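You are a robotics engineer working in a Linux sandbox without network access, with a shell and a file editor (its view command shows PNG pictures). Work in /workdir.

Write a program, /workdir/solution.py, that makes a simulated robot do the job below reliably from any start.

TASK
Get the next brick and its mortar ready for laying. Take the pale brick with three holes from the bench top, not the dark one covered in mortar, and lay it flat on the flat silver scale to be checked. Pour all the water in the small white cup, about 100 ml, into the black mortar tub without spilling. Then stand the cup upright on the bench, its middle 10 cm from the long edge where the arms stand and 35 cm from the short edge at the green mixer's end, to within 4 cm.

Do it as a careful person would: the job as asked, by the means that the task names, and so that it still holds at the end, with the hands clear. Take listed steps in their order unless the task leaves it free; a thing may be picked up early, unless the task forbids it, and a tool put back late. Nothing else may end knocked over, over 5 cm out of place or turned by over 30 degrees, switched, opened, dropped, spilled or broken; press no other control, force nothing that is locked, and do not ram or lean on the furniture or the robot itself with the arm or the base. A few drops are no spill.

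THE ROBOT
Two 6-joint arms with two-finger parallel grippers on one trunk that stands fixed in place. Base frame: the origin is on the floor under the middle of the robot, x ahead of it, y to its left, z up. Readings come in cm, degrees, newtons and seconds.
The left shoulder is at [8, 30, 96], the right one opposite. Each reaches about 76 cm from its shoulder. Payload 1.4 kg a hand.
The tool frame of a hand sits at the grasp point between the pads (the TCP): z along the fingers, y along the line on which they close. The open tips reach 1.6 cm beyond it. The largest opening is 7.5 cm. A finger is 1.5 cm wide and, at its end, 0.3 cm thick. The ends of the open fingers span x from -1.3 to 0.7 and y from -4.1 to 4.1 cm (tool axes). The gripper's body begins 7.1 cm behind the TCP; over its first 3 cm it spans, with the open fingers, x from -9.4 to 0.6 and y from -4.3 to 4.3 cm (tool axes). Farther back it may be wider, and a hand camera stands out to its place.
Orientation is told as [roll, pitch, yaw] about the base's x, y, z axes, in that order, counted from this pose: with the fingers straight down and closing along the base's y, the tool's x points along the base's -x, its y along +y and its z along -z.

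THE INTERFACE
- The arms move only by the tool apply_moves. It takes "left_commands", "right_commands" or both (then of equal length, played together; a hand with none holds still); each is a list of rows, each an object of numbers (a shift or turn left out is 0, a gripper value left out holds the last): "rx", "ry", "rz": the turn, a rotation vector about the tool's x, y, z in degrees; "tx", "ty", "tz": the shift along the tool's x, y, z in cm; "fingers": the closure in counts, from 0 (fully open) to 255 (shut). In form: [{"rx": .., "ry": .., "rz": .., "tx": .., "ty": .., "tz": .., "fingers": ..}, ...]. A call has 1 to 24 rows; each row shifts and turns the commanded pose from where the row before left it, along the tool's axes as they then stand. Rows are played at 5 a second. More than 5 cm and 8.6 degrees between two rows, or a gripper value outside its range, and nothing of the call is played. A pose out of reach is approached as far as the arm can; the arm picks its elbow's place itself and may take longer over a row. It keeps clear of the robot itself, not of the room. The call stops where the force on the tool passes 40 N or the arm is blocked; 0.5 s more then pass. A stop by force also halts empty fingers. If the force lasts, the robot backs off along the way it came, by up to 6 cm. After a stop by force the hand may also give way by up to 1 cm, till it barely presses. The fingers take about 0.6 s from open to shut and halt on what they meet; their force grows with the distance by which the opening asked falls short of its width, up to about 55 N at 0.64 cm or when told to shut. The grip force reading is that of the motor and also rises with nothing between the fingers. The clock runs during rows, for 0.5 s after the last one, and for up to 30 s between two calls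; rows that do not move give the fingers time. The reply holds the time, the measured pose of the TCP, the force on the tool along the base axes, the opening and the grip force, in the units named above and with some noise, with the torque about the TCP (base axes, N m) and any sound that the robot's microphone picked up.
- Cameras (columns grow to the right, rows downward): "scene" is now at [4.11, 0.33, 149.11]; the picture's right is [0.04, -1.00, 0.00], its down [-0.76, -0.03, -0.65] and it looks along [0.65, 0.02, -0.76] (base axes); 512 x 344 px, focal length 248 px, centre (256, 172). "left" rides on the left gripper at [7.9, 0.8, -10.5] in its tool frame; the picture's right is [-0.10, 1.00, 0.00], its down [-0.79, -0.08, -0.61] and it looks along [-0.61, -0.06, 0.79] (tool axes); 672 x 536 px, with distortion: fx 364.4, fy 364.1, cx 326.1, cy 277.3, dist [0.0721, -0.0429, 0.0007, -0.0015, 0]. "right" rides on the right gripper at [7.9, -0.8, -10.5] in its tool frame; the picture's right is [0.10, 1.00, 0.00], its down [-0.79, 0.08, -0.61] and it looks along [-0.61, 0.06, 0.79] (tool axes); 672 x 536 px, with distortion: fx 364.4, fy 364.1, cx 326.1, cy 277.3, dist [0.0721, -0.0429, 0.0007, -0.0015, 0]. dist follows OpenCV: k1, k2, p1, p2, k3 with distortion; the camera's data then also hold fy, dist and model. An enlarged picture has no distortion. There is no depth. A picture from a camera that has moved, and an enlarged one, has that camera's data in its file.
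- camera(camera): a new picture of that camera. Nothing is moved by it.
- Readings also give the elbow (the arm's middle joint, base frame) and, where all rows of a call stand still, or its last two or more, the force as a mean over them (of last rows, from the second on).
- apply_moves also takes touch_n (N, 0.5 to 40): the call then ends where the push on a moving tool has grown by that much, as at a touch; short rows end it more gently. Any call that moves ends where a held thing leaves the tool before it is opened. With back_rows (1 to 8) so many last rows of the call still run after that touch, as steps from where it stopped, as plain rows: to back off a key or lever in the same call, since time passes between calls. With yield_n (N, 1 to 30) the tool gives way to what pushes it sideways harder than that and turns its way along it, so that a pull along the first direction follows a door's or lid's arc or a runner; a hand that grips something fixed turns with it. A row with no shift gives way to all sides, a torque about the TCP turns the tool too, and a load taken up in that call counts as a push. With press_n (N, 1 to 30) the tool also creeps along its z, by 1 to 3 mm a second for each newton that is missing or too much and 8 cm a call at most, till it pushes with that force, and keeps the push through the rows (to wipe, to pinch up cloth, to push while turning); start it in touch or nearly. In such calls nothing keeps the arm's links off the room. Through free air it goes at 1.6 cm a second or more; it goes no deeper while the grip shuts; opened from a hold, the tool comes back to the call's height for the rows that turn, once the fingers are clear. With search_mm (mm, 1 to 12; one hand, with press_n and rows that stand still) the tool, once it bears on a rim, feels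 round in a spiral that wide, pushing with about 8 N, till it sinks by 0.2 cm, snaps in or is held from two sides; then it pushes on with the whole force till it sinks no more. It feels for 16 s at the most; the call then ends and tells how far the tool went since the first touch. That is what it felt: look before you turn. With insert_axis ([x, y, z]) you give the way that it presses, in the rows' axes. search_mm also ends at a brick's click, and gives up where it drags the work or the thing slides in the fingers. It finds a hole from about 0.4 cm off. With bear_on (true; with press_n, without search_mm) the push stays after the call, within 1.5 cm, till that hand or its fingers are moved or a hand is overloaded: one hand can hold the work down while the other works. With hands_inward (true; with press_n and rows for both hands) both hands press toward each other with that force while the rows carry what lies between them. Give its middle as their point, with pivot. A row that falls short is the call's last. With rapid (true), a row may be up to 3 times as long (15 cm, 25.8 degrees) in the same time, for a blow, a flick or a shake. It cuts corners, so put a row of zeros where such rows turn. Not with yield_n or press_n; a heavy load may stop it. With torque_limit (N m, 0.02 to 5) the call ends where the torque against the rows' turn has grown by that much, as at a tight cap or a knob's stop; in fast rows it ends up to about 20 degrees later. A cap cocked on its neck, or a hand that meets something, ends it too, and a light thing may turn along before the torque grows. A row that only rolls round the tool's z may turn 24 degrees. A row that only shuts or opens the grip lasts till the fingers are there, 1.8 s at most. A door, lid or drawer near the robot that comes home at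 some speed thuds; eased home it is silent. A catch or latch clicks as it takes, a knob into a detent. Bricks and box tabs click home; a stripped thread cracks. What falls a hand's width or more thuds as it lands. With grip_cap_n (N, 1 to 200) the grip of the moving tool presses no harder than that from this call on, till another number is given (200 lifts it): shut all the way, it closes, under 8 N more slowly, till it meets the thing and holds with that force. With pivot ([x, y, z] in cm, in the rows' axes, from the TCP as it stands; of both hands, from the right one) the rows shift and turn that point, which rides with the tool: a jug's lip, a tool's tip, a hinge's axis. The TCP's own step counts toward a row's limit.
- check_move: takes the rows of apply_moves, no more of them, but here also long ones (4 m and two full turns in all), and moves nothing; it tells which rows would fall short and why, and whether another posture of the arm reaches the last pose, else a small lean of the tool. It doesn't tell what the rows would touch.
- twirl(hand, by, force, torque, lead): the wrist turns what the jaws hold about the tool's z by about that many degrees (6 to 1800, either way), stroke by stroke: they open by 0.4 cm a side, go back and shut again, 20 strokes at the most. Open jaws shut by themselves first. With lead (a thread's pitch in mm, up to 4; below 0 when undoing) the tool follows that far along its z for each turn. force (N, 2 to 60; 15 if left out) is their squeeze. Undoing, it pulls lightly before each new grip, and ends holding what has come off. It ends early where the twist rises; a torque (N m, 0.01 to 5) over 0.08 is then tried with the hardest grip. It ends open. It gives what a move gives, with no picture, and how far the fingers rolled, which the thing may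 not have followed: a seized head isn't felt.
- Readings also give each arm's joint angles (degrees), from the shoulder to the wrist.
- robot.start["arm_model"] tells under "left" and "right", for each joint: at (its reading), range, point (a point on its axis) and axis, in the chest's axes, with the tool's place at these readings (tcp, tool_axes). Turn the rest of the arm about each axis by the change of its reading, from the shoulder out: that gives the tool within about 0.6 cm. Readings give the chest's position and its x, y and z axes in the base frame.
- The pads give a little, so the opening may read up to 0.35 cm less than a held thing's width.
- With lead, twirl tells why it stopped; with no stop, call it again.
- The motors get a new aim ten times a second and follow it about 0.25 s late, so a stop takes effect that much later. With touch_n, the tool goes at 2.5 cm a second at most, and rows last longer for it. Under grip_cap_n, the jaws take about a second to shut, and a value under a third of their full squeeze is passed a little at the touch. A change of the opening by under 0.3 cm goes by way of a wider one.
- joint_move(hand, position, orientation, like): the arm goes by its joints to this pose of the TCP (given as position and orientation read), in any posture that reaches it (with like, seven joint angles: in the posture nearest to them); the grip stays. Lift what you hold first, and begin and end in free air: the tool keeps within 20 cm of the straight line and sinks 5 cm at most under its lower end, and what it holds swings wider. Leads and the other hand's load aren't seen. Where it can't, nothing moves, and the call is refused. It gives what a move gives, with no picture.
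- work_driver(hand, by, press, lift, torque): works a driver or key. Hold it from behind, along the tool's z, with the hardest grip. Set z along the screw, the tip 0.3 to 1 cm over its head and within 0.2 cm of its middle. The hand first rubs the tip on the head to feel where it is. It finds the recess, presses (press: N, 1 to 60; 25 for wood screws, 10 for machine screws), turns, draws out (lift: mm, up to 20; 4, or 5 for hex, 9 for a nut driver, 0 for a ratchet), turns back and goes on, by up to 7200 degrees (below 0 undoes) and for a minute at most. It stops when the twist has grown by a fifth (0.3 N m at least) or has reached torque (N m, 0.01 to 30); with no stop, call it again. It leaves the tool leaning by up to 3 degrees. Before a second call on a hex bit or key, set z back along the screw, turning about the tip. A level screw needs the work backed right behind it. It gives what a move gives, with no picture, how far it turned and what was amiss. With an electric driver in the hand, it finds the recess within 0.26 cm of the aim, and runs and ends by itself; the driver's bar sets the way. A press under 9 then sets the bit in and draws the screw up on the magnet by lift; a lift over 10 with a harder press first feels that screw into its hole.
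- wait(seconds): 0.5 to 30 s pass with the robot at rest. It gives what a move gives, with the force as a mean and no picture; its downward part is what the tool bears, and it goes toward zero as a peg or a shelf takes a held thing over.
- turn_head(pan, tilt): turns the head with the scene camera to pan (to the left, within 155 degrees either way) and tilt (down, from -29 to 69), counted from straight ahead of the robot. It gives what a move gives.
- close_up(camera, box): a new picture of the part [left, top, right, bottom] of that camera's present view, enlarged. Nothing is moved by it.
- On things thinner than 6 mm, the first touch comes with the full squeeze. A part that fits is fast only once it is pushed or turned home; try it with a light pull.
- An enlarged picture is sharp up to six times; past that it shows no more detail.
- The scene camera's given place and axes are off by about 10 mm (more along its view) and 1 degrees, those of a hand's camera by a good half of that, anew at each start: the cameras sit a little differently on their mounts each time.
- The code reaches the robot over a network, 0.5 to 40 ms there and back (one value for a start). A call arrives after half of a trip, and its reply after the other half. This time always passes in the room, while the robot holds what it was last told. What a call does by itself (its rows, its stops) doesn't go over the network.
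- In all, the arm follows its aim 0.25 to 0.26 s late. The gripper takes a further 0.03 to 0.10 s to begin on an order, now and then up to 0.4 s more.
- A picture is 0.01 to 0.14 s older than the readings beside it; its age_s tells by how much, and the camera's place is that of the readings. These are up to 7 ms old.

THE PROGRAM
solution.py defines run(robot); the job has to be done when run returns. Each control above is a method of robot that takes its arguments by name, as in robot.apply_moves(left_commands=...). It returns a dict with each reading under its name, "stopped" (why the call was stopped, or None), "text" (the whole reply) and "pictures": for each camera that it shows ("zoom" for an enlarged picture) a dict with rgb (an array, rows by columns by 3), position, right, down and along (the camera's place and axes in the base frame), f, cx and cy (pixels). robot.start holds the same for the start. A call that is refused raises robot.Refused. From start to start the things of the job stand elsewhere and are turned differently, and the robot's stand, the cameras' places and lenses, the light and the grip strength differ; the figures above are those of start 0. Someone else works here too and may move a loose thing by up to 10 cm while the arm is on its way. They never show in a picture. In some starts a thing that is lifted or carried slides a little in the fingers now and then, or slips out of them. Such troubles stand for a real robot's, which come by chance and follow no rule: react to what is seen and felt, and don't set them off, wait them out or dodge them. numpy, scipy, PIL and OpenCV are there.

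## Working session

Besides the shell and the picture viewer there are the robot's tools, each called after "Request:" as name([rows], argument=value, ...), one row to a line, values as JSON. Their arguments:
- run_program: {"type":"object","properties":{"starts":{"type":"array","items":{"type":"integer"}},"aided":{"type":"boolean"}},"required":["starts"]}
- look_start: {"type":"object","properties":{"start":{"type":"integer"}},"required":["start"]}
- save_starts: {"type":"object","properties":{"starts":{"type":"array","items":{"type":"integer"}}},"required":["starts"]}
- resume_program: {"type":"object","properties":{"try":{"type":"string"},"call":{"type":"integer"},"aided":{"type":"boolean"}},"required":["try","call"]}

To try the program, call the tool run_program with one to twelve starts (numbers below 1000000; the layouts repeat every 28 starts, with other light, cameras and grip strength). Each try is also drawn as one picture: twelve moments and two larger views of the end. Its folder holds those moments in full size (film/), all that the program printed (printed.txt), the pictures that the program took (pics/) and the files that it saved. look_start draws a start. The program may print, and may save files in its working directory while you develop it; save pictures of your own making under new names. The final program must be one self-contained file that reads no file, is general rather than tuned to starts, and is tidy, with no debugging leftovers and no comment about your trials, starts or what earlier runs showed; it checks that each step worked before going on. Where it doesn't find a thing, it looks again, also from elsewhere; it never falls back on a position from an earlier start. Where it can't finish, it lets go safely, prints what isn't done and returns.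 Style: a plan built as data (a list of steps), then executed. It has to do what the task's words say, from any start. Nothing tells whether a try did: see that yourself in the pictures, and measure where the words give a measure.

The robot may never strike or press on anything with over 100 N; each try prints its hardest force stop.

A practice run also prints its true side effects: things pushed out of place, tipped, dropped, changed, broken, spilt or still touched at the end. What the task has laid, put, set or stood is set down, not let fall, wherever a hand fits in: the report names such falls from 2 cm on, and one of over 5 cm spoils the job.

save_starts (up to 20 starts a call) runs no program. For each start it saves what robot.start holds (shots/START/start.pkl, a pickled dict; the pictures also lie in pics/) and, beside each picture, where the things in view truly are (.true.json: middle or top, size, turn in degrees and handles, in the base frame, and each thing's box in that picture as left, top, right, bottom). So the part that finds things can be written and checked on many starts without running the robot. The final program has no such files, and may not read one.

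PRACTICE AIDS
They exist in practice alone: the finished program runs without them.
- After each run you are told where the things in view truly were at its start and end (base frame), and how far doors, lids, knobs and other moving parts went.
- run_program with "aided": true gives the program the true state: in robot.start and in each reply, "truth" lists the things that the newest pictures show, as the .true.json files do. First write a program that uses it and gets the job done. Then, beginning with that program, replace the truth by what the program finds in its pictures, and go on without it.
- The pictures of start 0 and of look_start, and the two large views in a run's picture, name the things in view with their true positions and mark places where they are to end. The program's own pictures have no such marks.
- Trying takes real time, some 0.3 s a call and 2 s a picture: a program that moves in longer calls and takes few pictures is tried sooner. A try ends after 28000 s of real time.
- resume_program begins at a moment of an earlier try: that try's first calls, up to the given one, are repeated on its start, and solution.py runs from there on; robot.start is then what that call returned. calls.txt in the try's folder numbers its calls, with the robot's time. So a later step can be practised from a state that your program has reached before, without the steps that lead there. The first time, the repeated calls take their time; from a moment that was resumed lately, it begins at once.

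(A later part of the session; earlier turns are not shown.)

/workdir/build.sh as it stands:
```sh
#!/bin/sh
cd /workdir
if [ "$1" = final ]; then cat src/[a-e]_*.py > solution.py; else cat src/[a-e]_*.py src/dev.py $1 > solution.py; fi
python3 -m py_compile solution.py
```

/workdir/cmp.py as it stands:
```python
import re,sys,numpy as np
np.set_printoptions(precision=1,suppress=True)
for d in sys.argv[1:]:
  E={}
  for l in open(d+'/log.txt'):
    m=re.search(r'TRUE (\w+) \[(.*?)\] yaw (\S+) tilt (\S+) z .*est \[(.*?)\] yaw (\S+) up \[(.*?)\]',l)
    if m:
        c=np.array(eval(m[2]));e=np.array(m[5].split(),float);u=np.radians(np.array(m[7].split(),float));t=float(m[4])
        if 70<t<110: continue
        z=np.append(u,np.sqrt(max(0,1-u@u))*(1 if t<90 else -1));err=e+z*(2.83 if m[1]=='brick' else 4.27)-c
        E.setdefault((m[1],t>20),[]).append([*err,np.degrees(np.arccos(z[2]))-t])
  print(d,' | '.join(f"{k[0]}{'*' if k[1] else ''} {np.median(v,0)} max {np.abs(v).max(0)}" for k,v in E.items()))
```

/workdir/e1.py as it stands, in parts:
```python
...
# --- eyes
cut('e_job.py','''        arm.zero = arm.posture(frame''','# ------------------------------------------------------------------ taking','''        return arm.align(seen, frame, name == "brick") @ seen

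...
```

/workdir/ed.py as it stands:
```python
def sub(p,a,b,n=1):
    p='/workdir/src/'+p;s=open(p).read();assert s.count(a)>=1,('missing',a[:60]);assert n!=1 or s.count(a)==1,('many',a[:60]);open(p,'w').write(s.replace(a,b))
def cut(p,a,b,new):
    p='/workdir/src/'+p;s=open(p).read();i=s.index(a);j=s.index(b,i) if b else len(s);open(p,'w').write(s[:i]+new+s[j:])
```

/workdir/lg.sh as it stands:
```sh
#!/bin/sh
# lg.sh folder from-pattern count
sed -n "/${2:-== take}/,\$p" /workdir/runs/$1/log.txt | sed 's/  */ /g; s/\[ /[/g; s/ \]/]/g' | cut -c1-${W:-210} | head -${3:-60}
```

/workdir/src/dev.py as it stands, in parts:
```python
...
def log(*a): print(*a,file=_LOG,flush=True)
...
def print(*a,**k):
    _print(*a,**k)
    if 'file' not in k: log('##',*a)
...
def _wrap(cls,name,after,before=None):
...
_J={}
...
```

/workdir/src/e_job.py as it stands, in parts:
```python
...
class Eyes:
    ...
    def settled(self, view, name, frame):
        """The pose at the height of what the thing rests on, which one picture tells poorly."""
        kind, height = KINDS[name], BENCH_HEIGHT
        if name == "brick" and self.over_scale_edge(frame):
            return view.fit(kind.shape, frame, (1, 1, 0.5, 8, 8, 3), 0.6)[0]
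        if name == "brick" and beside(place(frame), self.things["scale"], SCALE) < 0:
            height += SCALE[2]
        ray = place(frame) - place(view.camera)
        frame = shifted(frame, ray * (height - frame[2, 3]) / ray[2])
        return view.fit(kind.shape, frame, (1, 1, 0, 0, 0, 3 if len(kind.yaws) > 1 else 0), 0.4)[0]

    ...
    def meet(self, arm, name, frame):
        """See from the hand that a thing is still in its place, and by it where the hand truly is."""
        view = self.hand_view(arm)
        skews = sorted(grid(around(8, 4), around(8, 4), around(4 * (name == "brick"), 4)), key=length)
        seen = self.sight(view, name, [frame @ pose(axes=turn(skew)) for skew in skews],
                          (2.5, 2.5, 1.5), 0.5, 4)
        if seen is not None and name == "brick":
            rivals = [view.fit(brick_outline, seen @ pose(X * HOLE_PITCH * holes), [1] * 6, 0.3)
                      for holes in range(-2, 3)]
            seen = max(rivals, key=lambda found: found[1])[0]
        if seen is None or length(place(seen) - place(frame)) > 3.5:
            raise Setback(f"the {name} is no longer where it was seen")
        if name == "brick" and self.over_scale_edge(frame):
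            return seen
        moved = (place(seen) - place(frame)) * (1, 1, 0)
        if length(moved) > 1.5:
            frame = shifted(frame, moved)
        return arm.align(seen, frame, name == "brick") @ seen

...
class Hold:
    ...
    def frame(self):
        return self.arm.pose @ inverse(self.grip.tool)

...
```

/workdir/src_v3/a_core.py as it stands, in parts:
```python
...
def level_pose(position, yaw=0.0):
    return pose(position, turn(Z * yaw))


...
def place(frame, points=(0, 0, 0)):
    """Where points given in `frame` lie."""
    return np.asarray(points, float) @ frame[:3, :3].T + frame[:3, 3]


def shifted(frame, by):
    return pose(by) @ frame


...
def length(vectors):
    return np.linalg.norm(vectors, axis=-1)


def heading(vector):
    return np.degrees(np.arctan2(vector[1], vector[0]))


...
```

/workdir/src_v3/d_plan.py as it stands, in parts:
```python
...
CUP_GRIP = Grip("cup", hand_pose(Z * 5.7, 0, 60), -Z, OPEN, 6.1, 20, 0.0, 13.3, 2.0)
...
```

Request:
run_program(starts=[93,117], aided=true)

```text
start 93: the program ran to its end; ended at 220 s after 152 calls; force stops 0; side effects: none; picture: runs/030_start93/film.png
truly, at the start (base frame, cm): chipped brick middle [58.0, -41.6, 90.8], turned 52.0 degrees; kitchen scale middle [50.3, -15.1, 88.9], turned 76.0 degrees; dosing cup middle [43.2, 11.3, 92.3], turned -159.0 degrees; mortar tub middle [60.0, 7.0, 92.8], turned -90.0 degrees; bench front strip top [50.5, -18.0, 88.0], turned -90.0 degrees; gauging trowel middle [48.0, -70.5, 90.8], turned -90.0 degrees; top tool chest drawer middle [55.2, 21.5, 64.6], slid to 0.0 (shut 0.0, open 37.5); wire brush middle [66.5, -76.0, 90.0], turned -90.0 degrees
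truly, at the end (base frame, cm): chipped brick middle [50.3, -14.8, 92.6], turned 76.0 degrees; kitchen scale middle [50.3, -15.1, 88.9], turned 76.0 degrees; dosing cup middle [47.6, 29.6, 92.3], turned -133.0 degrees; mortar tub middle [60.0, 7.0, 92.8], turned -90.0 degrees; gauging trowel middle [48.0, -70.5, 90.8], turned -90.0 degrees
truly, parts that move: top tool chest drawer slides from 0 (shut) to 375 (open) mm: 0 at the start, 0 to 0 on the way, 0 at the end; belt start button slides from 0 (shut) to 4 (open) mm: -0 at the start, -0 to -0 on the way, -0 at the end; belt direction switch turns from -35 (shut) to 35 (open) degrees: -35 at the start, -35 to -35 on the way, -35 at the end; belt speed switch turns from -35 (shut) to 35 (open) degrees: -35 at the start, -35 to -35 on the way, -35 at the end; emergency stop slides from 0 (shut) to 7 (open) mm: 0 at the start, 0 to 0 on the way, 0 at the end; feed power switch turns from 0 (shut) to 90 (open) degrees: 90 at the start, 90 to 90 on the way, 90 at the end; kitchen scale tare button slides from 0 (shut) to 2 (open) mm: -0 at the start, -0 to -0 on the way, -0 at the end; belt stop button slides from 0 (shut) to 4 (open) mm: -0 at the start, -0 to -0 on the way, -0 at the end
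lay the pale brick flat on the scale: the brick is no longer before the hand
pour the cup's water into the mortar tub: the cup is no longer where it was seen
All done.

start 117: the program ran to its end; ended at 192 s after 136 calls; force stops 0; side effects: none; picture: runs/030_start117/film.png
truly, at the start (base frame, cm): chipped brick middle [45.7, -30.3, 90.8], turned -87.0 degrees; kitchen scale middle [46.9, -8.6, 88.9], turned 87.0 degrees; dosing cup middle [41.1, 8.0, 92.3], turned 88.0 degrees; mortar tub middle [55.0, 11.5, 92.8], turned -90.0 degrees; bench front strip top [45.5, -28.0, 88.0], turned -90.0 degrees; top tool chest drawer middle [50.2, 11.5, 64.6], slid to 0.0 (shut 0.0, open 37.5); kitchen scale tare button middle [55.9, -2.6, 89.9], slid to -0.0 (shut 0.0, open 0.2); measuring jug middle [68.0, 19.5, 95.2], turned 90.0 degrees
truly, at the end (base frame, cm): chipped brick middle [46.5, -8.3, 92.6], turned -94.0 degrees; kitchen scale middle [46.9, -8.6, 88.9], turned 87.0 degrees; dosing cup middle [43.1, 19.3, 92.3], turned 125.0 degrees; mortar tub middle [55.0, 11.5, 92.8], turned -90.0 degrees; bench front strip top [45.5, -28.0, 88.0], turned -90.0 degrees; gauging trowel middle [43.0, -80.5, 90.8], turned -90.0 degrees
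truly, parts that move: top tool chest drawer slides from 0 (shut) to 375 (open) mm: 0 at the start, 0 to 0 on the way, 0 at the end; kitchen scale tare button slides from 0 (shut) to 2 (open) mm: -0 at the start, -0 to -0 on the way, -0 at the end; mixer switch turns from -60 (shut) to 60 (open) degrees: -60 at the start, -60 to -60 on the way, -60 at the end; mixer paddle turns from 0 (shut) to 360 (open) degrees: -0 at the start, -0 to -0 on the way, -0 at the end; belt start button slides from 0 (shut) to 4 (open) mm: -0 at the start, -0 to -0 on the way, -0 at the end; belt direction switch turns from -35 (shut) to 35 (open) degrees: -35 at the start, -35 to -35 on the way, -35 at the end; belt stop button slides from 0 (shut) to 4 (open) mm: -0 at the start, -0 to -0 on the way, -0 at the end; belt speed switch turns from -35 (shut) to 35 (open) degrees: -35 at the start, -35 to -35 on the way, -35 at the end
pour the cup's water into the mortar tub: the cup is no longer where it was seen
All done.
```

```bash
cd /workdir && for d in runs/030_*; do echo $d; grep 'stays\|glance\|==\|##' $d/log.txt | sed 's/  */ /g; s/\[ /[/g; s/ \]/]/g; s/up \[0. 0.\]//' | cut -c1-110 | sed ':a;N;$!ba;s/\n glance/ ->/g'; done
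```

```text
runs/030_start117
 stays 0.16 seen 0.93 -> tub True [55.02 11.49 88.] yaw 0.0 
 stays 0.15 seen 1.00 -> scale True [46.93 -8.62 88.] yaw 177.1 
 stays 0.20 seen 1.00 -> brick True [45.74 -30.27 88.] yaw 92.9 
 stays 0.11 seen 1.00 -> cup True [41.25 7.99 88.] yaw 0.0 
 stays 0.86 seen 1.00 -> brick True [45.74 -30.28 88.] yaw 92.9 
 stays 0.94 seen 1.00 -> scale True [46.93 -8.63 88.] yaw 177.1 
== take brick right w2.1 [-2.65 0.26 5.1] lean 24.0 roll 0.0 [45.74 -30.28 88.] yaw 92.9 
 stays 0.95 seen 0.93 -> tub True [55. 11.47 88.] yaw 0.0 
 stays 0.94 seen 1.00 -> scale True [46.92 -8.62 88.] yaw 177.1 
== FAKE scale
 stays 0.01 seen 0.26 -> scale True [46.89 -8.61 88.] yaw 177.0 
 stays 0.93 seen 0.60 -> scale True [46.89 -8.61 88.] yaw 177.1 
 stays 0.98 seen 0.26 -> scale True [46.91 -8.62 88.] yaw 176.8 
== put [46.89 -8.61 89.7] yaw 87.1 
== release True [46.98 -8.53 90.4] yaw 86.5 up [-0.1 0.]
 stays 0.23 seen 1.00 -> brick True [46.64 -8.34 89.7] yaw 86.3 
 stays 0.98 seen 0.37 -> scale True [46.93 -8.65 88.] yaw 176.8 
 stays 0.89 seen 1.00 -> cup True [41.24 8. 88.] yaw 0.0 
 stays 0.96 seen 0.93 -> tub True [55.01 11.48 88.] yaw 0.0 
== FAKE cup
== take cup left w6.1 [0. 0. 5.7] lean 60.0 roll 0.0 [40.24 14. 88.] yaw -5.1 
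== way plan_pour the cup is no longer where it was seen
## pour the cup's water into the mortar tub: the cup is no longer where it was seen
== release False [31.05 14.91 96.54] yaw -5.1 up [18.1 -1.7]
 stays 0.11 seen 1.00 -> cup True [41.25 8.01 88.] yaw 0.0 
 stays 0.96 seen 0.93 -> tub True [55.01 11.48 88.] yaw 0.0 
== take cup left w6.1 [0. 0. 5.7] lean 60.0 roll 0.0 [41.25 8.01 88.] yaw -32.0 
 stays 0.88 seen 0.48 -> tub True [55.07 11.51 88.] yaw 0.0 
== way plan_pour Pour(yaw=np.float64(-40.661265263714675), toward=np.float64(-95.66126526371468), aside=array(
 stays 0.95 seen 1.00 -> tub True [55.02 11.49 88.] yaw 0.0 
== way plan_stand [42.67 19.78 88.] yaw 4.4 
== put [42.67 19.78 88.] yaw 4.4 
== release True [42.93 19.58 88.] yaw 4.7 up [-2.4 0.7]
 stays 0.47 seen 1.00 -> cup True [43.2 19.31 88.] yaw 0.0 
 stays 0.89 seen 1.00 -> brick True [46.66 -8.32 89.7] yaw 86.5 
 stays 0.98 seen 0.37 -> scale True [46.93 -8.65 88.] yaw 176.8 
## All done.
runs/030_start93
 stays 0.33 seen 1.00 -> tub True [60.04 7.09 88.] yaw 0.0 
 stays 0.30 seen 1.00 -> scale True [50.36 -15. 88.] yaw 165.7 
 stays 0.03 seen 1.00 -> brick True [58.07 -41.52 88.] yaw 52.2 
 stays 0.27 seen 1.00 -> cup True [43.34 11.37 88.] yaw 0.0 
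 stays 0.84 seen 1.00 -> brick True [58.08 -41.52 88.] yaw 52.2 
 stays 0.95 seen 1.00 -> scale True [50.37 -15. 88.] yaw 165.7 
== take brick right w2.1 [-2.65 0.14 5.1] lean 32.0 roll 0.0 [58.08 -41.52 88.] yaw 52.2 
## lay the pale brick flat on the scale: the brick is no longer before the hand
== release False [57.7 -41.12 91.76] yaw 51.8 up [-0.2 -0.1]
 stays -0.00 seen 1.00 -> brick True [52.17 -41.32 88.] yaw 51.2 
 stays 0.95 seen 1.00 -> scale True [50.37 -15. 88.] yaw 165.7 
== take brick right w2.1 [-2.65 0.23 5.1] lean 26.0 roll 0.0 [52.17 -41.32 88.] yaw 51.2 
 stays 0.95 seen 1.00 -> tub True [60.06 7.09 88.] yaw 0.0 
 stays 0.95 seen 1.00 -> scale True [50.38 -15. 88.] yaw 165.7 
== FAKE scale
 stays -0.02 seen 0.26 -> scale True [50.36 -15.02 88.] yaw 165.7 
 stays 0.94 seen 0.60 -> scale True [50.36 -15.01 88.] yaw 165.7 
 stays 0.98 seen 0.27 -> scale True [50.38 -15.04 88.] yaw 165.4 
== put [50.36 -15.01 89.7] yaw 75.7 
== release True [50.79 -14.9 90.15] yaw 75.5 up [-0.8 -0.1]
 stays 0.71 seen 1.00 -> brick True [50.45 -14.77 89.7] yaw 75.7 
 stays 0.98 seen 0.37 -> scale True [50.37 -15.03 88.] yaw 165.3 
 stays 0.87 seen 1.00 -> cup True [43.33 11.37 88.] yaw 0.0 
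 stays 0.96 seen 1.00 -> tub True [60.06 7.1 88.] yaw 0.0 
== FAKE cup
== take cup left w6.1 [0. 0. 5.7] lean 60.0 roll 0.0 [42.33 17.37 88.] yaw -19.2 
== way plan_pour the cup is no longer where it was seen
## pour the cup's water into the mortar tub: the cup is no longer where it was seen
== release False [33.65 20.49 96.56] yaw -18.9 up [17.2 -5.7]
 stays 0.06 seen 1.00 -> cup True [43.34 11.36 88.] yaw 0.0 
 stays 0.96 seen 1.00 -> tub True [60.06 7.1 88.] yaw 0.0 
== take cup left w6.1 [0. 0. 5.7] lean 60.0 roll 0.0 [43.34 11.36 88.] yaw -26.5 
 stays 0.90 seen 0.66 -> tub True [60.07 7.09 88.] yaw 0.0 
== way plan_pour Pour(yaw=np.float64(-32.97173664459132), toward=np.float64(-97.97173664459132), aside=array([
 stays 0.95 seen 1.00 -> tub True [60.07 7.1 88.] yaw 0.0 
== way plan_stand [47.65 29.92 88.] yaw -0.1 
== put [47.65 29.92 88.] yaw -0.1 
== release True [47.39 30.06 87.88] yaw 0.3 up [0.7 0.]
 stays 0.53 seen 1.00 -> cup True [47.7 29.69 88.] yaw 0.0 
 stays 0.85 seen 1.00 -> brick True [50.44 -14.75 89.7] yaw 75.7 
 stays 0.98 seen 0.37 -> scale True [50.37 -15.03 88.] yaw 165.3 
## All done.
```

```bash
cd /workdir && cat > x_drag.py <<'E'

_oldplan=plan_brick
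def plan_brick(things,arms,places):
    if not _J.get('dragged'): return None
    return _oldplan(things,arms,places)
_wrap(Job,'drag_brick',lambda s,r:(_J.update(dragged=not isinstance(r,Exception) or 'no arm' in str(r)),log('== dragged',r)))
_oldpour=plan_pour
def plan_pour(things,arm,grip):
    return None if arm.side=='left' and _oldpour(things,_J['job'].arms[1],CUP_GRIP) is not None else _oldpour(things,arm,grip)
E
./build.sh x_drag.py
```

```text
(no output)
```

Request:
run_program(starts=[112,119,121], aided=true)

```text
start 112: the program ran to its end; ended at 227 s after 148 calls; force stops 0; side effects: none; picture: runs/031_start112/film.png
truly, at the start (base frame, cm): chipped brick middle [58.9, -31.5, 90.8], turned 114.0 degrees; kitchen scale middle [56.0, -7.4, 88.9], turned -90.0 degrees; dosing cup middle [43.6, 12.2, 92.3], turned -92.0 degrees; mortar tub middle [60.0, 12.6, 92.8], turned -90.0 degrees; bench front strip top [50.5, -28.0, 88.0], turned -90.0 degrees; kitchen scale tare button middle [47.3, -13.9, 89.9], slid to -0.0 (shut 0.0, open 0.2); top tool chest drawer middle [55.2, 11.5, 64.6], slid to 0.0 (shut 0.0, open 37.5); measuring jug middle [73.0, 20.6, 95.2], turned 90.0 degrees
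truly, at the end (base frame, cm): chipped brick middle [55.3, -7.6, 92.6], turned 120.0 degrees; kitchen scale middle [56.0, -7.4, 88.9], turned -90.0 degrees; dosing cup middle [47.9, 19.6, 92.3], turned -86.0 degrees; mortar tub middle [60.0, 12.6, 92.8], turned -90.0 degrees; bench front strip top [50.5, -28.0, 88.0], turned -90.0 degrees; gauging trowel middle [48.0, -80.5, 90.8], turned -90.0 degrees
truly, parts that move: kitchen scale tare button slides from 0 (shut) to 2 (open) mm: -0 at the start, -0 to -0 on the way, -0 at the end; top tool chest drawer slides from 0 (shut) to 375 (open) mm: 0 at the start, 0 to 0 on the way, 0 at the end; mixer switch turns from -60 (shut) to 60 (open) degrees: -60 at the start, -60 to -60 on the way, -60 at the end; belt start button slides from 0 (shut) to 4 (open) mm: -0 at the start, -0 to -0 on the way, -0 at the end; belt direction switch turns from -35 (shut) to 35 (open) degrees: -35 at the start, -35 to -35 on the way, -35 at the end; belt stop button slides from 0 (shut) to 4 (open) mm: -0 at the start, -0 to -0 on the way, -0 at the end; emergency stop slides from 0 (shut) to 7 (open) mm: 0 at the start, 0 to 0 on the way, 0 at the end; belt speed switch turns from -35 (shut) to 35 (open) degrees: -35 at the start, -35 to -35 on the way, -35 at the end
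All done.

start 119: the program ran to its end; ended at 312 s after 214 calls; force stops 0; side effects: none; picture: runs/031_start119/film.png
truly, at the start (base frame, cm): chipped brick middle [56.5, -50.3, 90.8], turned 82.0 degrees; kitchen scale middle [56.0, -20.1, 88.9], turned -90.0 degrees; dosing cup middle [41.2, 1.3, 92.3], turned 94.0 degrees; mortar tub middle [56.2, 1.2, 92.8], turned -99.0 degrees; bench front strip top [50.5, -28.0, 88.0], turned -90.0 degrees; gauging trowel middle [48.0, -80.5, 90.8], turned -90.0 degrees; top tool chest drawer middle [55.2, 11.5, 64.6], slid to 0.0 (shut 0.0, open 37.5)
truly, at the end (base frame, cm): chipped brick middle [56.6, -20.5, 92.6], turned 100.0 degrees; kitchen scale middle [56.0, -20.1, 88.9], turned -90.0 degrees; dosing cup middle [47.7, 20.0, 92.3], turned 95.0 degrees; mortar tub middle [56.2, 1.2, 92.8], turned -99.0 degrees; bench front strip top [50.5, -28.0, 88.0], turned -90.0 degrees; gauging trowel middle [48.0, -80.5, 90.8], turned -90.0 degrees; kitchen scale tare button middle [47.3, -26.6, 89.9], slid to -0.0 (shut 0.0, open 0.2)
truly, parts that move: top tool chest drawer slides from 0 (shut) to 375 (open) mm: 0 at the start, 0 to 0 on the way, 0 at the end; mixer switch turns from -60 (shut) to 60 (open) degrees: -60 at the start, -60 to -60 on the way, -60 at the end; kitchen scale tare button slides from 0 (shut) to 2 (open) mm: -0 at the start, -0 to -0 on the way, -0 at the end; belt direction switch turns from -35 (shut) to 35 (open) degrees: -35 at the start, -35 to -35 on the way, -35 at the end; belt speed switch turns from -35 (shut) to 35 (open) degrees: -35 at the start, -35 to -35 on the way, -35 at the end; emergency stop slides from 0 (shut) to 7 (open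) mm: 0 at the start, 0 to 0 on the way, 0 at the end; feed power switch turns from 0 (shut) to 90 (open) degrees: 90 at the start, 90 to 90 on the way, 90 at the end; belt start button slides from 0 (shut) to 4 (open) mm: -0 at the start, -0 to -0 on the way, -0 at the end
lay the pale brick flat on the scale: the brick is no longer before the hand
All done.

start 121: the program ran to its end; ended at 235 s after 155 calls; force stops 0; side effects: none; picture: runs/031_start121/film.png
truly, at the start (base frame, cm): chipped brick middle [58.0, -41.6, 90.8], turned 52.0 degrees; kitchen scale middle [50.3, -15.1, 88.9], turned 76.0 degrees; dosing cup middle [43.2, 11.3, 92.3], turned -159.0 degrees; mortar tub middle [60.0, 7.0, 92.8], turned -90.0 degrees; bench front strip top [50.5, -18.0, 88.0], turned -90.0 degrees; gauging trowel middle [48.0, -70.5, 90.8], turned -90.0 degrees; top tool chest drawer middle [55.2, 21.5, 64.6], slid to 0.0 (shut 0.0, open 37.5); belt stop button middle [70.4, -57.2, 94.3], slid to -0.0 (shut 0.0, open 0.4); belt start button middle [70.4, -50.6, 94.3], slid to -0.0 (shut 0.0, open 0.4); wire brush middle [66.5, -76.0, 90.0], turned -90.0 degrees
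truly, at the end (base frame, cm): chipped brick middle [50.0, -14.9, 92.6], turned 76.0 degrees; kitchen scale middle [50.3, -15.1, 88.9], turned 76.0 degrees; dosing cup middle [48.0, 29.8, 92.3], turned -131.0 degrees; mortar tub middle [60.0, 7.0, 92.8], turned -90.0 degrees; gauging trowel middle [48.0, -70.5, 90.8], turned -90.0 degrees
truly, parts that move: top tool chest drawer slides from 0 (shut) to 375 (open) mm: 0 at the start, 0 to 0 on the way, 0 at the end; belt stop button slides from 0 (shut) to 4 (open) mm: -0 at the start, -0 to -0 on the way, -0 at the end; belt start button slides from 0 (shut) to 4 (open) mm: -0 at the start, -0 to -0 on the way, -0 at the end; belt direction switch turns from -35 (shut) to 35 (open) degrees: -35 at the start, -35 to -35 on the way, -35 at the end; belt speed switch turns from -35 (shut) to 35 (open) degrees: -35 at the start, -35 to -35 on the way, -35 at the end; emergency stop slides from 0 (shut) to 7 (open) mm: 0 at the start, 0 to 0 on the way, 0 at the end; feed power switch turns from 0 (shut) to 90 (open) degrees: 90 at the start, 90 to 90 on the way, 90 at the end; kitchen scale tare button slides from 0 (shut) to 2 (open) mm: -0 at the start, -0 to -0 on the way, -0 at the end
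All done.
```

```bash
cd /workdir && for d in runs/031_*; do echo $d; grep '==\|##\|!!' $d/log.txt | sed 's/  */ /g; s/\[ /[/g; s/ \]/]/g; s/up \[0. 0.\]//; s/np.float64//g' | cut -c1-130 ; done
```

```text
runs/031_start112
== take brick right w2.1 [2.65 0.14 5.1] lean 32.0 roll 0.0 [58.94 -31.57 88.] yaw 114.2 
== release True [49. -34.01 88.27] yaw 114.9 up [-1.6 -0.]
== dragged None
== take brick right w2.1 [2.65 0.17 5.1] lean 30.0 roll 0.0 [48.99 -33.72 88.] yaw 115.2 up [-1.2 -0.1]
== put [55.04 -7.49 89.7] yaw 120.0 
== release True [55.41 -7.27 90.63] yaw 120.2 up [0.1 -0.2]
== take cup left w6.1 [0. 0. 5.7] lean 60.0 roll 0.0 [43.7 12.12 88.] yaw -25.4 
== way plan_pour Pour(yaw=(-37.93686492997152), toward=(-92.93686492997152), aside=array([0., -0., -0.]))
== way plan_stand [47.62 19.74 88.] yaw -13.9 
== put [47.62 19.74 88.] yaw -13.9 
== release True [47.88 19.66 87.9] yaw -13.5 up [-1.1 0.2]
## All done.
runs/031_start119
== take brick right w2.1 [2.65 0.14 5.1] lean 32.0 roll 0.0 [56.35 -50.37 88.] yaw 82.2 
== release True [46.82 -46.54 88.37] yaw 81.9 up [-2.4 0.6]
== dragged None
== take brick right w2.1 [-2.65 0.2 5.1] lean 28.0 roll 0.0 [46.74 -46.5 88.] yaw 81.8 
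## lay the pale brick flat on the scale: the brick is no longer before the hand
== release False [46.23 -46.52 91.7] yaw 81.4 up [-0.8 0.]
== take brick right w2.1 [2.65 0.2 5.1] lean 28.0 roll 0.0 [48.35 -51.93 88.] yaw 82.2 
== put [55.87 -20.21 89.7] yaw 100.1 
== release True [56.26 -20.07 90.51] yaw 100.0 up [-0.1 0.]
== take cup right w6.1 [0. 0. 5.7] lean 60.0 roll 0.0 [41.16 1.19 88.] yaw 41.6 
== way plan_pour Pour(yaw=(41.891290271373094), toward=(106.8912902713731), aside=array([0., 0., 0.]))
== put [44.41 12.7 88.] yaw 38.0 
== release True [44.36 12.95 87.91] yaw 37.8 up [0.2 0.]
== take cup left w6.1 [0. 0. 5.7] lean 60.0 roll 0.0 [45.7 11.91 88.] yaw -24.5 
== way plan_stand [47.42 19.69 88.] yaw -14.0 
== put [47.42 19.69 88.] yaw -14.0 
== release True [47.63 19.64 87.98] yaw -14.0 up [-1.3 0.8]
## All done.
runs/031_start121
== take brick right w2.1 [-2.65 0.14 5.1] lean 32.0 roll 0.0 [57.86 -41.68 88.] yaw 52.1 
== release True [48.13 -37.15 88.25] yaw 52.2 up [-1.6 1.9]
== dragged None
== take brick right w2.1 [-2.65 0.23 5.1] lean 26.0 roll 0.0 [47.74 -37.32 88.] yaw 51.8 
== put [50.18 -15.18 89.7] yaw 75.6 
== release True [50.24 -15.22 90.19] yaw 75.7 up [-0.1 0.1]
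== take cup left w6.1 [0. 0. 5.7] lean 60.0 roll 0.0 [43.16 11.19 88.] yaw -26.8 
== way plan_pour Pour(yaw=(-33.184354496640765), toward=(-98.18435449664076), aside=array([-0.92, 0.39, 0.]))
== way plan_stand [47.45 29.77 88.] yaw -0.3 
== put [47.45 29.77 88.] yaw -0.3 
== release True [47.85 29.95 87.9] yaw 0.3 up [-2.1 -0.3]
## All done.
```

```bash
cd /workdir && python3 - <<'E'
from ed import *
sub('e_job.py','''        frame = shifted(frame, ray * (height - frame[2, 3]) / ray[2])
''','''        frame = level_pose(place(frame) + ray * (height - frame[2, 3]) / ray[2], heading(frame[:, 0]))
''')
E
python3 cmp.py runs/031_*; W=170 ./lg.sh 031_start119 "== put .44" 48 | grep -v "find h\|held" | tail -26; W=170 ./lg.sh 031_start119 "== take cup right" 30 | grep "zero\|track"
```

```text
runs/031_start112 brick [ 0.   0.2  0.3 -1.1] max [0.3 0.4 0.6 2.6] | cup [-0.  -0.  -0.1 -1.4] max [0.4 0.3 0.2 3.5] | cup* [ 0.  -0.1  0.1  0.8] max [0.1 0.1 0.3 1.4]
runs/031_start119 brick [-0.3  0.3  0.3 -0.6] max [0.6 0.6 1.  1.9] | cup [-0.7  0.6 -0.1 -1.9] max [1.5 1.2 1.3 3.6] | cup* [-0.9  0.5 -0.4 -1.5] max [1.2 0.8 0.4 2.5]
runs/031_start121 brick [ 0.1 -0.1  0.2  0.2] max [0.3 0.4 0.4 1.3] | cup [-0.2  0.  -0.  -0.3] max [0.4 0.4 0.2 2.4] | cup* [-0.2 -0.   0.2  0.1] max [0.6 0.  0.4 2.6]
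 TRUE cup [45.6, 11.8, 105.8] yaw 89.0 tilt 2 z [101.4, 110.2] est [44.39 12.71 101.4] yaw 38.5 up [0. -0.1]
 mv r 232.9 p [44.61 13. 95.8] dq [-0. -0.7 -0.3 0.8 0.3 0.1] F [0.2, -0.3, 1.8] gap 6.01 lee 48 
 TRUE cup [45.6, 11.9, 94.5] yaw 89.0 tilt 3 z [90.0, 99.0] est [44.27 12.8 90.03] yaw 37.9 up [-0. 0.1]
 mv r 235.1 p [44.64 12.99 95.34] dq [-0. -0.6 -0.4 0.9 0.4 0.2] F [-0.5, 0.4, 1.0] gap 6.01 lee 49 
 TRUE cup [45.6, 11.9, 94.0] yaw 89.0 tilt 3 z [89.6, 98.5] est [44.23 12.74 89.62] yaw 37.9 up [0.7 0.6]
 mv r 236.4 p [44.63 13.06 94.89] dq [0. -0.6 -0.5 0.9 0.3 0.1] F [0.3, 0.1, 1.4] gap 6.01 lee 49 
 TRUE cup [45.6, 11.9, 93.6] yaw 89.0 tilt 3 z [89.1, 98.1] est [44.23 12.81 89.17] yaw 37.9 up [0.6 0.6]
 mv r 237.7 p [44.62 13.04 94.31] dq [0. -0.6 -0.4 0.8 0.3 0.1] F [0.7, -0.3, 2.2] gap 6.01 lee 50 
 TRUE cup [45.6, 11.9, 93.0] yaw 89.0 tilt 3 z [88.5, 97.5] est [44.21 12.78 88.58] yaw 37.9 up [0.7 0.6]
 mv r 239.1 p [44.58 13.02 93.72] dq [0. -0.7 -0. 0.4 0.3 0.1] F [1.1, 1.0, 1.4] gap 6.01 lee 50 
 TRUE cup [45.6, 11.9, 92.4] yaw 89.0 tilt 3 z [87.9, 96.9] est [44.18 12.76 87.99] yaw 37.9 up [0.6 0.6]
 mv r 240.5 p [44.73 13.15 93.64] dq [0. -0.8 -0.4 0.3 0.3 0.1] F [-3.1, -3.6, 1.5] gap 6.01 lee 50 
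 TRUE cup [45.8, 12.1, 92.4] yaw 89.0 tilt 2 z [87.9, 96.8] est [44.36 12.95 87.91] yaw 37.8 up [0.2 0.]
== release True [44.36 12.95 87.91] yaw 37.8 up [0.2 0.]
 mv r 241.9 p [44.67 13.25 93.72] dq [0.1 -0.1 0.2 -0.4 0.1 0.1] F [0.7, -0.1, 0.0] gap 6.01 lee 50 
 TRUE cup [45.8, 12.2, 92.4] yaw 89.0 tilt 2 z [88.0, 96.8] est [44.32 13.07 87.99] yaw 38.0 up [0. -0.2]
 mv r 243.2 p [44.68 13.24 93.71] dq [-0. 0.1 -0.1 0.2 0. -0.] F [-0.2, -0.5, 0.6] gap 6.01 lee 50 
 TRUE cup [45.8, 12.2, 92.4] yaw 89.0 tilt 2 z [88.0, 96.8] est [44.33 13.06 87.98] yaw 38.0 up [0.1 -0.1]
 mv r 244.7 p [44.66 13.26 93.71] dq [0. 0. 0. -0. -0. -0.] F [1.5, 1.2, 0.7] gap 7.48 lee 50 
 mv r 247.1 p [41.04 10.57 96.89] dq [0. 0.9 -0.5 -0.5 0.1 0.3] F [5.3, 6.7, 0.5] gap 7.48 lee 49 
 mv r 249.0 p [33.5 2.12 101.72] dq [0.4 0.5 0.2 -0.8 -0.5 -0.4] F [2.6, 3.6, 1.2] gap 7.48 lee 38 
 mv r 253.8 p [22.13 -60.21 103.73] dq [0.1 0.5 0.1 -0.5 0.1 0.4] F [0.9, 0.3, -0.2] gap 7.48 lee 16 
 jump r 254.5 p [21.99 -59.91 103.59] dq [-0.3 -0.4 -0.3 -0.4 0.3 -0.2] F [0.7, -2.0, 2.5] gap 7.48 lee 15 
 stays 0.07 seen 1.00
 find H cup 0.90 [45.33 11.85 88.47] yaw 0.0 up [0. 0.]
 glance cup True [45.7 11.91 88.] yaw 0.0 up [0. 0.]
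 zero [1.89 1.38 -0.47 1.53 -2.2 2.72] [-0.48 0.2 -0.95]
 track [-5.6 -0.35 8.75] lean 59.3 roll -0.4 [1.23 1.37 0.11 0.79 -1.18 2.89]
 track [-5.66 0.12 8.72] lean 59.9 roll 0.4 [1.09 1.27 0.36 0.52 -1.01 2.59]
 track [-2.75 0.05 7.12] lean 59.7 roll 0.3 [1.08 1.05 0.38 0.53 -0.87 2.2]
 track [0.24 -0.07 5.69] lean 59.9 roll 0.4 [0.84 0.86 0.46 0.59 -0.73 1.7]
```

```bash
cd /workdir && W=150 ./lg.sh 031_start119 "== take cup right" 64 | grep -v "^ mv" | head -44
```

```text
== take cup right w6.1 [0. 0. 5.7] lean 60.0 roll 0.0 [41.16 1.19 88.] yaw 41.6 up [0. 0.]
 find h cup 0.92 [39.94 2.28 88.54] yaw 41.7 up [0.7 -2.8]
 zero [1.89 1.38 -0.47 1.53 -2.2 2.72] [-0.48 0.2 -0.95]
 find h cup 0.87 [39.87 2.35 88.13] yaw 43.4 up [-0.1 -0.6]
 track [-5.6 -0.35 8.75] lean 59.3 roll -0.4 [1.23 1.37 0.11 0.79 -1.18 2.89]
 find h cup 0.87 [39.96 2.25 88.] yaw 43.7 up [-0. -1.]
 track [-5.66 0.12 8.72] lean 59.9 roll 0.4 [1.09 1.27 0.36 0.52 -1.01 2.59]
 find h cup 0.81 [39.98 2.15 87.83] yaw 43.6 up [0.1 -1.1]
 track [-2.75 0.05 7.12] lean 59.7 roll 0.3 [1.08 1.05 0.38 0.53 -0.87 2.2]
 find h cup 0.83 [39.92 2.3 87.91] yaw 43.5 up [-0. -1.4]
 track [0.24 -0.07 5.69] lean 59.9 roll 0.4 [0.84 0.86 0.46 0.59 -0.73 1.7]
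 TRUE cup [41.3, 1.2, 92.3] yaw 93.0 tilt 0 z [88.0, 96.5] est [40.35 2.53 88.24] yaw 43.0 up [-0. -2.4]
 find h cup 0.85 [40. 2.16 87.98] yaw 43.0 up [0.3 -1.5]
 SLID cup [0.42 -0. 5.95] lean 60.9 roll 0.4 t 166.8 at [40. 2.16 87.98] 
 TRUE cup [40.8, 1.1, 103.7] yaw 93.0 tilt 3 z [99.2, 108.3] est [39.61 1.79 99.56] yaw 43.0 up [2.3 1.4]
 find h cup 0.84 [39.61 1.79 99.56] yaw 43.0 up [2.3 1.7]
 held cup [0.4 -0.02 5.96] lean 61.1 roll 0.7 t 170.9 at [39.61 1.79 99.56] 
 TRUE cup [40.8, 1.2, 105.4] yaw 93.0 tilt 2 z [101.0, 109.7] est [39.86 1.95 101.21] yaw 42.8 up [0.3 0.7]
 find h cup 0.80 [39.89 1.98 101.22] yaw 42.8 up [-0.2 0.3]
 held cup [0.43 -0.02 5.95] lean 60.5 roll 0.7 t 173.4 at [39.89 1.98 101.22] 
 stays 0.75 seen 0.23
 find H tub 0.30 [56.19 1.15 87.87] yaw 0.0 up [0. 0.]
 glance tub False [56. 1.1 88.] yaw 0.0 up [0. 0.]
== way plan_pour Pour(yaw=np.float64(41.891290271373094), toward=np.float64(106.8912902713731), aside=array([0., 0., 0.]))
 TRUE cup [46.6, -1.2, 106.8] yaw 93.0 tilt 1 z [102.4, 111.1] est [45.98 -0.58 102.4] yaw 42.6 up [-1.4 -0.9]
 find h cup 0.84 [45.99 -0.56 102.4] yaw 42.6 up [-1.7 -1.4]
 held cup [0.46 -0.02 5.95] lean 59.9 roll 0.6 t 177.3 at [45.99 -0.56 102.4] 
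 TRUE cup [46.7, -1.4, 105.8] yaw 93.0 tilt 2 z [101.4, 110.2] est [46. -0.76 101.41] yaw 42.9 up [-0.1 -0.1]
 find h cup 0.86 [45.98 -0.77 101.41] yaw 42.9 up [0.2 0.1]
 held cup [0.43 -0.01 5.96] lean 60.3 roll 0.6 t 179.7 at [45.98 -0.77 101.41] 
 TRUE cup [52.8, -4.1, 106.0] yaw 92.0 tilt 1 z [101.6, 110.3] est [52.18 -3.54 101.52] yaw 41.7 up [-0.2 -0.2]
 find h cup 0.90 [52.19 -3.53 101.52] yaw 41.7 up [-0.3 -0.2]
 held cup [0.44 -0.02 5.95] lean 60.1 roll 0.6 t 182.7 at [52.19 -3.53 101.52] 
 TRUE cup [58.9, -6.8, 106.0] yaw 92.0 tilt 1 z [101.7, 110.3] est [58.27 -6.25 101.46] yaw 41.6 up [-0.1 0.1]
 find h cup 0.81 [58.38 -6.13 101.49] yaw 41.6 up [-1.1 -1.1]
 held cup [0.43 -0.01 5.91] lean 58.6 roll 0.4 t 185.8 at [58.38 -6.13 101.49] 
 TRUE cup [58.5, -7.7, 106.0] yaw 92.0 tilt 29 z [100.5, 111.6] est [58.49 -8.8 101.84] yaw 39.4 up [-6.5 25.6]
 find h cup 0.86 [58.49 -8.81 101.85] yaw 39.4 up [-6.6 25.8]
 held cup [0.43 -0.03 5.91] lean 58.7 roll 0.6 t 189.6 at [58.49 -8.81 101.85] 
 stays 0.95 seen 1.00
 glance tub True [56.02 1.1 88.] yaw 0.0 up [0. 0.]
 TRUE cup [58.7, -7.5, 105.6] yaw 89.0 tilt 46 z [99.9, 111.3] est [58.89 -9.64 102.2] yaw 35.5 up [-11. 39.2]
 find h cup 0.77 [58.91 -9.62 102.18] yaw 35.7 up [-11. 38.9]
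 held cup [0.43 -0.01 5.91] lean 58.4 roll 0.3 t 194.0 at [58.91 -9.62 102.18] 
```

```bash
cd /workdir && python3 - <<'E'
import glob,re,numpy as np
R={'brick':[],'cup':[]}
for f in sorted(glob.glob('runs/01[0-3]_*/log.txt')+glob.glob('runs/02[89]_*/log.txt')+glob.glob('runs/03*/log.txt')):
    L=open(f).read().split('\n')
    for i,l in enumerate(L):
        m=re.match(r'== take (\w+) .*\[(.*?)\] yaw',l)
        if m:
            o=np.array(m[2].split(),float)
            for l2 in L[i+1:i+6]:
                m2=re.match(r'  find h %s (\S+) \[(.*?)\]'%m[1],l2)
                if m2:
                    d=np.array(m2[2].split(),float)-o;R[m[1]].append((round(float(np.hypot(*d[:2])),1),round(float(d[2]),1),float(m2[1])));break
for k,v in R.items(): print(k,len(v),sorted(v)[::-1][:22],'min score',sorted(x[2] for x in v)[:14])
E
```

```text
brick 39 [(5.0, 0.3, 0.78), (3.0, -0.3, 0.26), (1.5, 1.0, 0.73), (1.1, 0.0, 0.27), (1.0, 0.5, 0.73), (1.0, 0.4, 0.72), (0.9, 0.5, 0.73), (0.8, 0.6, 0.73), (0.8, 0.3, 0.79), (0.8, 0.0, 0.71), (0.8, -0.0, 0.7), (0.8, -0.6, 0.84), (0.7, 0.4, 0.74), (0.7, -0.5, 0.76), (0.7, -0.5, 0.76), (0.7, -0.6, 0.77), (0.7, -0.7, 0.77), (0.6, -0.0, 0.86), (0.6, -0.7, 0.78), (0.5, 0.4, 0.78), (0.5, -0.1, 0.71), (0.5, -0.5, 0.76)] min score [0.26, 0.27, 0.69, 0.7, 0.71, 0.71, 0.71, 0.72, 0.73, 0.73, 0.73, 0.73, 0.73, 0.74]
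cup 29 [(3.6, 1.9, 0.25), (3.6, -1.0, 0.31), (1.6, 0.5, 0.92), (1.4, 1.2, 0.87), (1.4, 1.2, 0.86), (1.4, 1.2, 0.86), (1.2, 1.6, 0.84), (1.2, 0.6, 0.9), (1.1, -0.1, 0.91), (1.0, 0.4, 0.88), (1.0, 0.1, 0.88), (0.9, 0.1, 0.84), (0.9, -1.1, 0.84), (0.9, -1.3, 0.83), (0.8, -0.1, 0.89), (0.8, -1.1, 0.83), (0.8, -1.4, 0.84), (0.8, -1.5, 0.8), (0.7, 0.1, 0.89), (0.6, 0.5, 0.84), (0.5, 0.5, 0.87), (0.5, 0.3, 0.86)] min score [0.25, 0.31, 0.8, 0.83, 0.83, 0.83, 0.84, 0.84, 0.84, 0.84, 0.84, 0.84, 0.85, 0.86]
```

```bash
cd /workdir && python3 - <<'E'
from ed import *
sub('e_job.py','if length(moved) > 1.5:','if length(moved) > 2.4:')
E
cat > x_edge.py <<'E'

_oldplaces=brick_places
def brick_places(things):
    if _J.get('edge'): return _oldplaces(things)
    c=place(things['scale'])
    k=int(abs(c[1]))%3
    off,yaw=[((2,-12.5),90),((2,-11.3),20),((3,-13.5),60)][k]
    return [(0,level_pose(c+(*off,1.7),yaw))]
_wrap(Job,'put',lambda s,r,spot:_J.update(edge=1))
PLAN=PLAN[:2]
E
./build.sh x_edge.py
```

```text
(no output)
```

Request:
run_program(starts=[140,141,147], aided=true)

```text
start 140: the program ran to its end; ended at 94 s after 65 calls; force stops 0; side effects: none; picture: runs/032_start140/film.png
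truly, at the start (base frame, cm): chipped brick middle [58.9, -31.5, 90.8], turned 114.0 degrees; kitchen scale middle [56.0, -7.4, 88.9], turned -90.0 degrees; dosing cup middle [43.6, 12.2, 92.3], turned -92.0 degrees; mortar tub middle [60.0, 12.6, 92.8], turned -90.0 degrees; bench front strip top [50.5, -28.0, 88.0], turned -90.0 degrees; kitchen scale tare button middle [47.3, -13.9, 89.9], slid to -0.0 (shut 0.0, open 0.2); top tool chest drawer middle [55.2, 11.5, 64.6], slid to 0.0 (shut 0.0, open 37.5); measuring jug middle [73.0, 20.6, 95.2], turned 90.0 degrees
truly, at the end (base frame, cm): chipped brick middle [49.4, -31.0, 90.8], turned 118.0 degrees; kitchen scale middle [56.0, -7.4, 88.9], turned -90.0 degrees; dosing cup middle [43.6, 12.2, 92.3], turned -92.0 degrees; mortar tub middle [60.0, 12.6, 92.8], turned -90.0 degrees; bench front strip top [50.5, -28.0, 88.0], turned -90.0 degrees; gauging trowel middle [48.0, -80.5, 90.8], turned -90.0 degrees
truly, parts that move: kitchen scale tare button slides from 0 (shut) to 2 (open) mm: -0 at the start, -0 to -0 on the way, -0 at the end; top tool chest drawer slides from 0 (shut) to 375 (open) mm: 0 at the start, 0 to 0 on the way, 0 at the end; mixer switch turns from -60 (shut) to 60 (open) degrees: -60 at the start, -60 to -60 on the way, -60 at the end; belt start button slides from 0 (shut) to 4 (open) mm: -0 at the start, -0 to -0 on the way, -0 at the end; belt direction switch turns from -35 (shut) to 35 (open) degrees: -35 at the start, -35 to -35 on the way, -35 at the end; belt stop button slides from 0 (shut) to 4 (open) mm: -0 at the start, -0 to -0 on the way, -0 at the end; emergency stop slides from 0 (shut) to 7 (open) mm: 0 at the start, 0 to 0 on the way, 0 at the end; belt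 speed switch turns from -35 (shut) to 35 (open) degrees: -35 at the start, -35 to -35 on the way, -35 at the end
lay the pale brick flat on the scale: the brick is no longer before the hand
lay the pale brick flat on the scale: no arm can get the brick from where it lies
lay the pale brick flat on the scale: no arm can get the brick from where it lies
lay the pale brick flat on the scale: no arm can get the brick from where it lies
lay the pale brick flat on the scale: no arm can get the brick from where it lies
Not done: lay the pale brick flat on the scale

start 141: the program ran to its end; ended at 133 s after 102 calls; force stops 0; side effects: none; picture: runs/032_start141/film.png
truly, at the start (base frame, cm): chipped brick middle [48.1, -49.0, 90.8], turned 99.0 degrees; kitchen scale middle [51.0, -18.2, 88.9], turned -90.0 degrees; dosing cup middle [36.6, 9.1, 92.3], turned 44.0 degrees; mortar tub middle [55.0, 1.8, 92.8], turned -90.0 degrees; bench front strip top [45.5, -28.0, 88.0], turned -90.0 degrees; gauging trowel middle [43.0, -80.5, 90.8], turned -90.0 degrees; belt start button middle [65.4, -60.6, 94.3], slid to -0.0 (shut 0.0, open 0.4); top tool chest drawer middle [50.2, 11.5, 64.6], slid to 0.0 (shut 0.0, open 37.5); belt stop button middle [65.4, -67.2, 94.3], slid to -0.0 (shut 0.0, open 0.4); belt direction switch middle [71.7, -60.6, 94.4], turned to -35.0 degrees (shut -35.0, open 35.0); measuring jug middle [68.0, 9.8, 95.2], turned 90.0 degrees; belt speed switch middle [71.7, -67.2, 94.4], turned to -35.0 degrees (shut -35.0, open 35.0)
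truly, at the end (base frame, cm): chipped brick middle [51.5, -18.8, 92.6], turned 91.0 degrees; kitchen scale middle [51.0, -18.2, 88.9], turned -90.0 degrees; dosing cup middle [36.6, 9.1, 92.3], turned 44.0 degrees; mortar tub middle [55.0, 1.8, 92.8], turned -90.0 degrees; bench front strip top [45.5, -28.0, 88.0], turned -90.0 degrees; gauging trowel middle [43.0, -80.5, 90.8], turned -90.0 degrees; kitchen scale tare button middle [42.3, -24.7, 89.9], slid to -0.0 (shut 0.0, open 0.2); belt start button middle [65.4, -60.6, 94.3], slid to -0.0 (shut 0.0, open 0.4); belt stop button middle [65.4, -67.2, 94.3], slid to -0.0 (shut 0.0, open 0.4)
truly, parts that move: belt start button slides from 0 (shut) to 4 (open) mm: -0 at the start, -0 to -0 on the way, -0 at the end; top tool chest drawer slides from 0 (shut) to 375 (open) mm: 0 at the start, 0 to 0 on the way, 0 at the end; belt stop button slides from 0 (shut) to 4 (open) mm: -0 at the start, -0 to -0 on the way, -0 at the end; belt direction switch turns from -35 (shut) to 35 (open) degrees: -35 at the start, -35 to -35 on the way, -35 at the end; belt speed switch turns from -35 (shut) to 35 (open) degrees: -35 at the start, -35 to -35 on the way, -35 at the end; mixer switch turns from -60 (shut) to 60 (open) degrees: -60 at the start, -60 to -60 on the way, -60 at the end; kitchen scale tare button slides from 0 (shut) to 2 (open) mm: -0 at the start, -0 to -0 on the way, -0 at the end; emergency stop slides from 0 (shut) to 7 (open) mm: 0 at the start, 0 to 0 on the way, 0 at the end
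All done.

start 147: the program ran to its end; ended at 151 s after 111 calls; force stops 0; side effects: none; picture: runs/032_start147/film.png
truly, at the start (base frame, cm): chipped brick middle [56.5, -50.3, 90.8], turned 82.0 degrees; kitchen scale middle [56.0, -20.1, 88.9], turned -90.0 degrees; dosing cup middle [41.2, 1.3, 92.3], turned 94.0 degrees; mortar tub middle [56.2, 1.2, 92.8], turned -99.0 degrees; bench front strip top [50.5, -28.0, 88.0], turned -90.0 degrees; gauging trowel middle [48.0, -80.5, 90.8], turned -90.0 degrees; top tool chest drawer middle [55.2, 11.5, 64.6], slid to 0.0 (shut 0.0, open 37.5); belt start button middle [70.4, -60.6, 94.3], slid to -0.0 (shut 0.0, open 0.4); belt stop button middle [70.4, -67.2, 94.3], slid to -0.0 (shut 0.0, open 0.4)
truly, at the end (base frame, cm): chipped brick middle [56.5, -21.0, 92.6], turned 79.0 degrees; kitchen scale middle [56.0, -20.1, 88.9], turned -90.0 degrees; dosing cup middle [41.2, 1.3, 92.3], turned 94.0 degrees; mortar tub middle [56.2, 1.2, 92.8], turned -99.0 degrees; bench front strip top [50.5, -28.0, 88.0], turned -90.0 degrees; gauging trowel middle [48.0, -80.5, 90.8], turned -90.0 degrees; kitchen scale tare button middle [47.3, -26.7, 89.9], slid to -0.0 (shut 0.0, open 0.2)
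truly, parts that move: top tool chest drawer slides from 0 (shut) to 375 (open) mm: 0 at the start, 0 to 0 on the way, 0 at the end; belt start button slides from 0 (shut) to 4 (open) mm: -0 at the start, -0 to -0 on the way, -0 at the end; belt stop button slides from 0 (shut) to 4 (open) mm: -0 at the start, -0 to -0 on the way, -0 at the end; mixer switch turns from -60 (shut) to 60 (open) degrees: -60 at the start, -60 to -60 on the way, -60 at the end; kitchen scale tare button slides from 0 (shut) to 2 (open) mm: -0 at the start, -0 to -0 on the way, -0 at the end; belt direction switch turns from -35 (shut) to 35 (open) degrees: -35 at the start, -35 to -35 on the way, -35 at the end; belt speed switch turns from -35 (shut) to 35 (open) degrees: -35 at the start, -35 to -35 on the way, -35 at the end; emergency stop slides from 0 (shut) to 7 (open) mm: 0 at the start, 0 to 0 on the way, 0 at the end
lay the pale brick flat on the scale: the brick is no longer where it was seen
All done.
```

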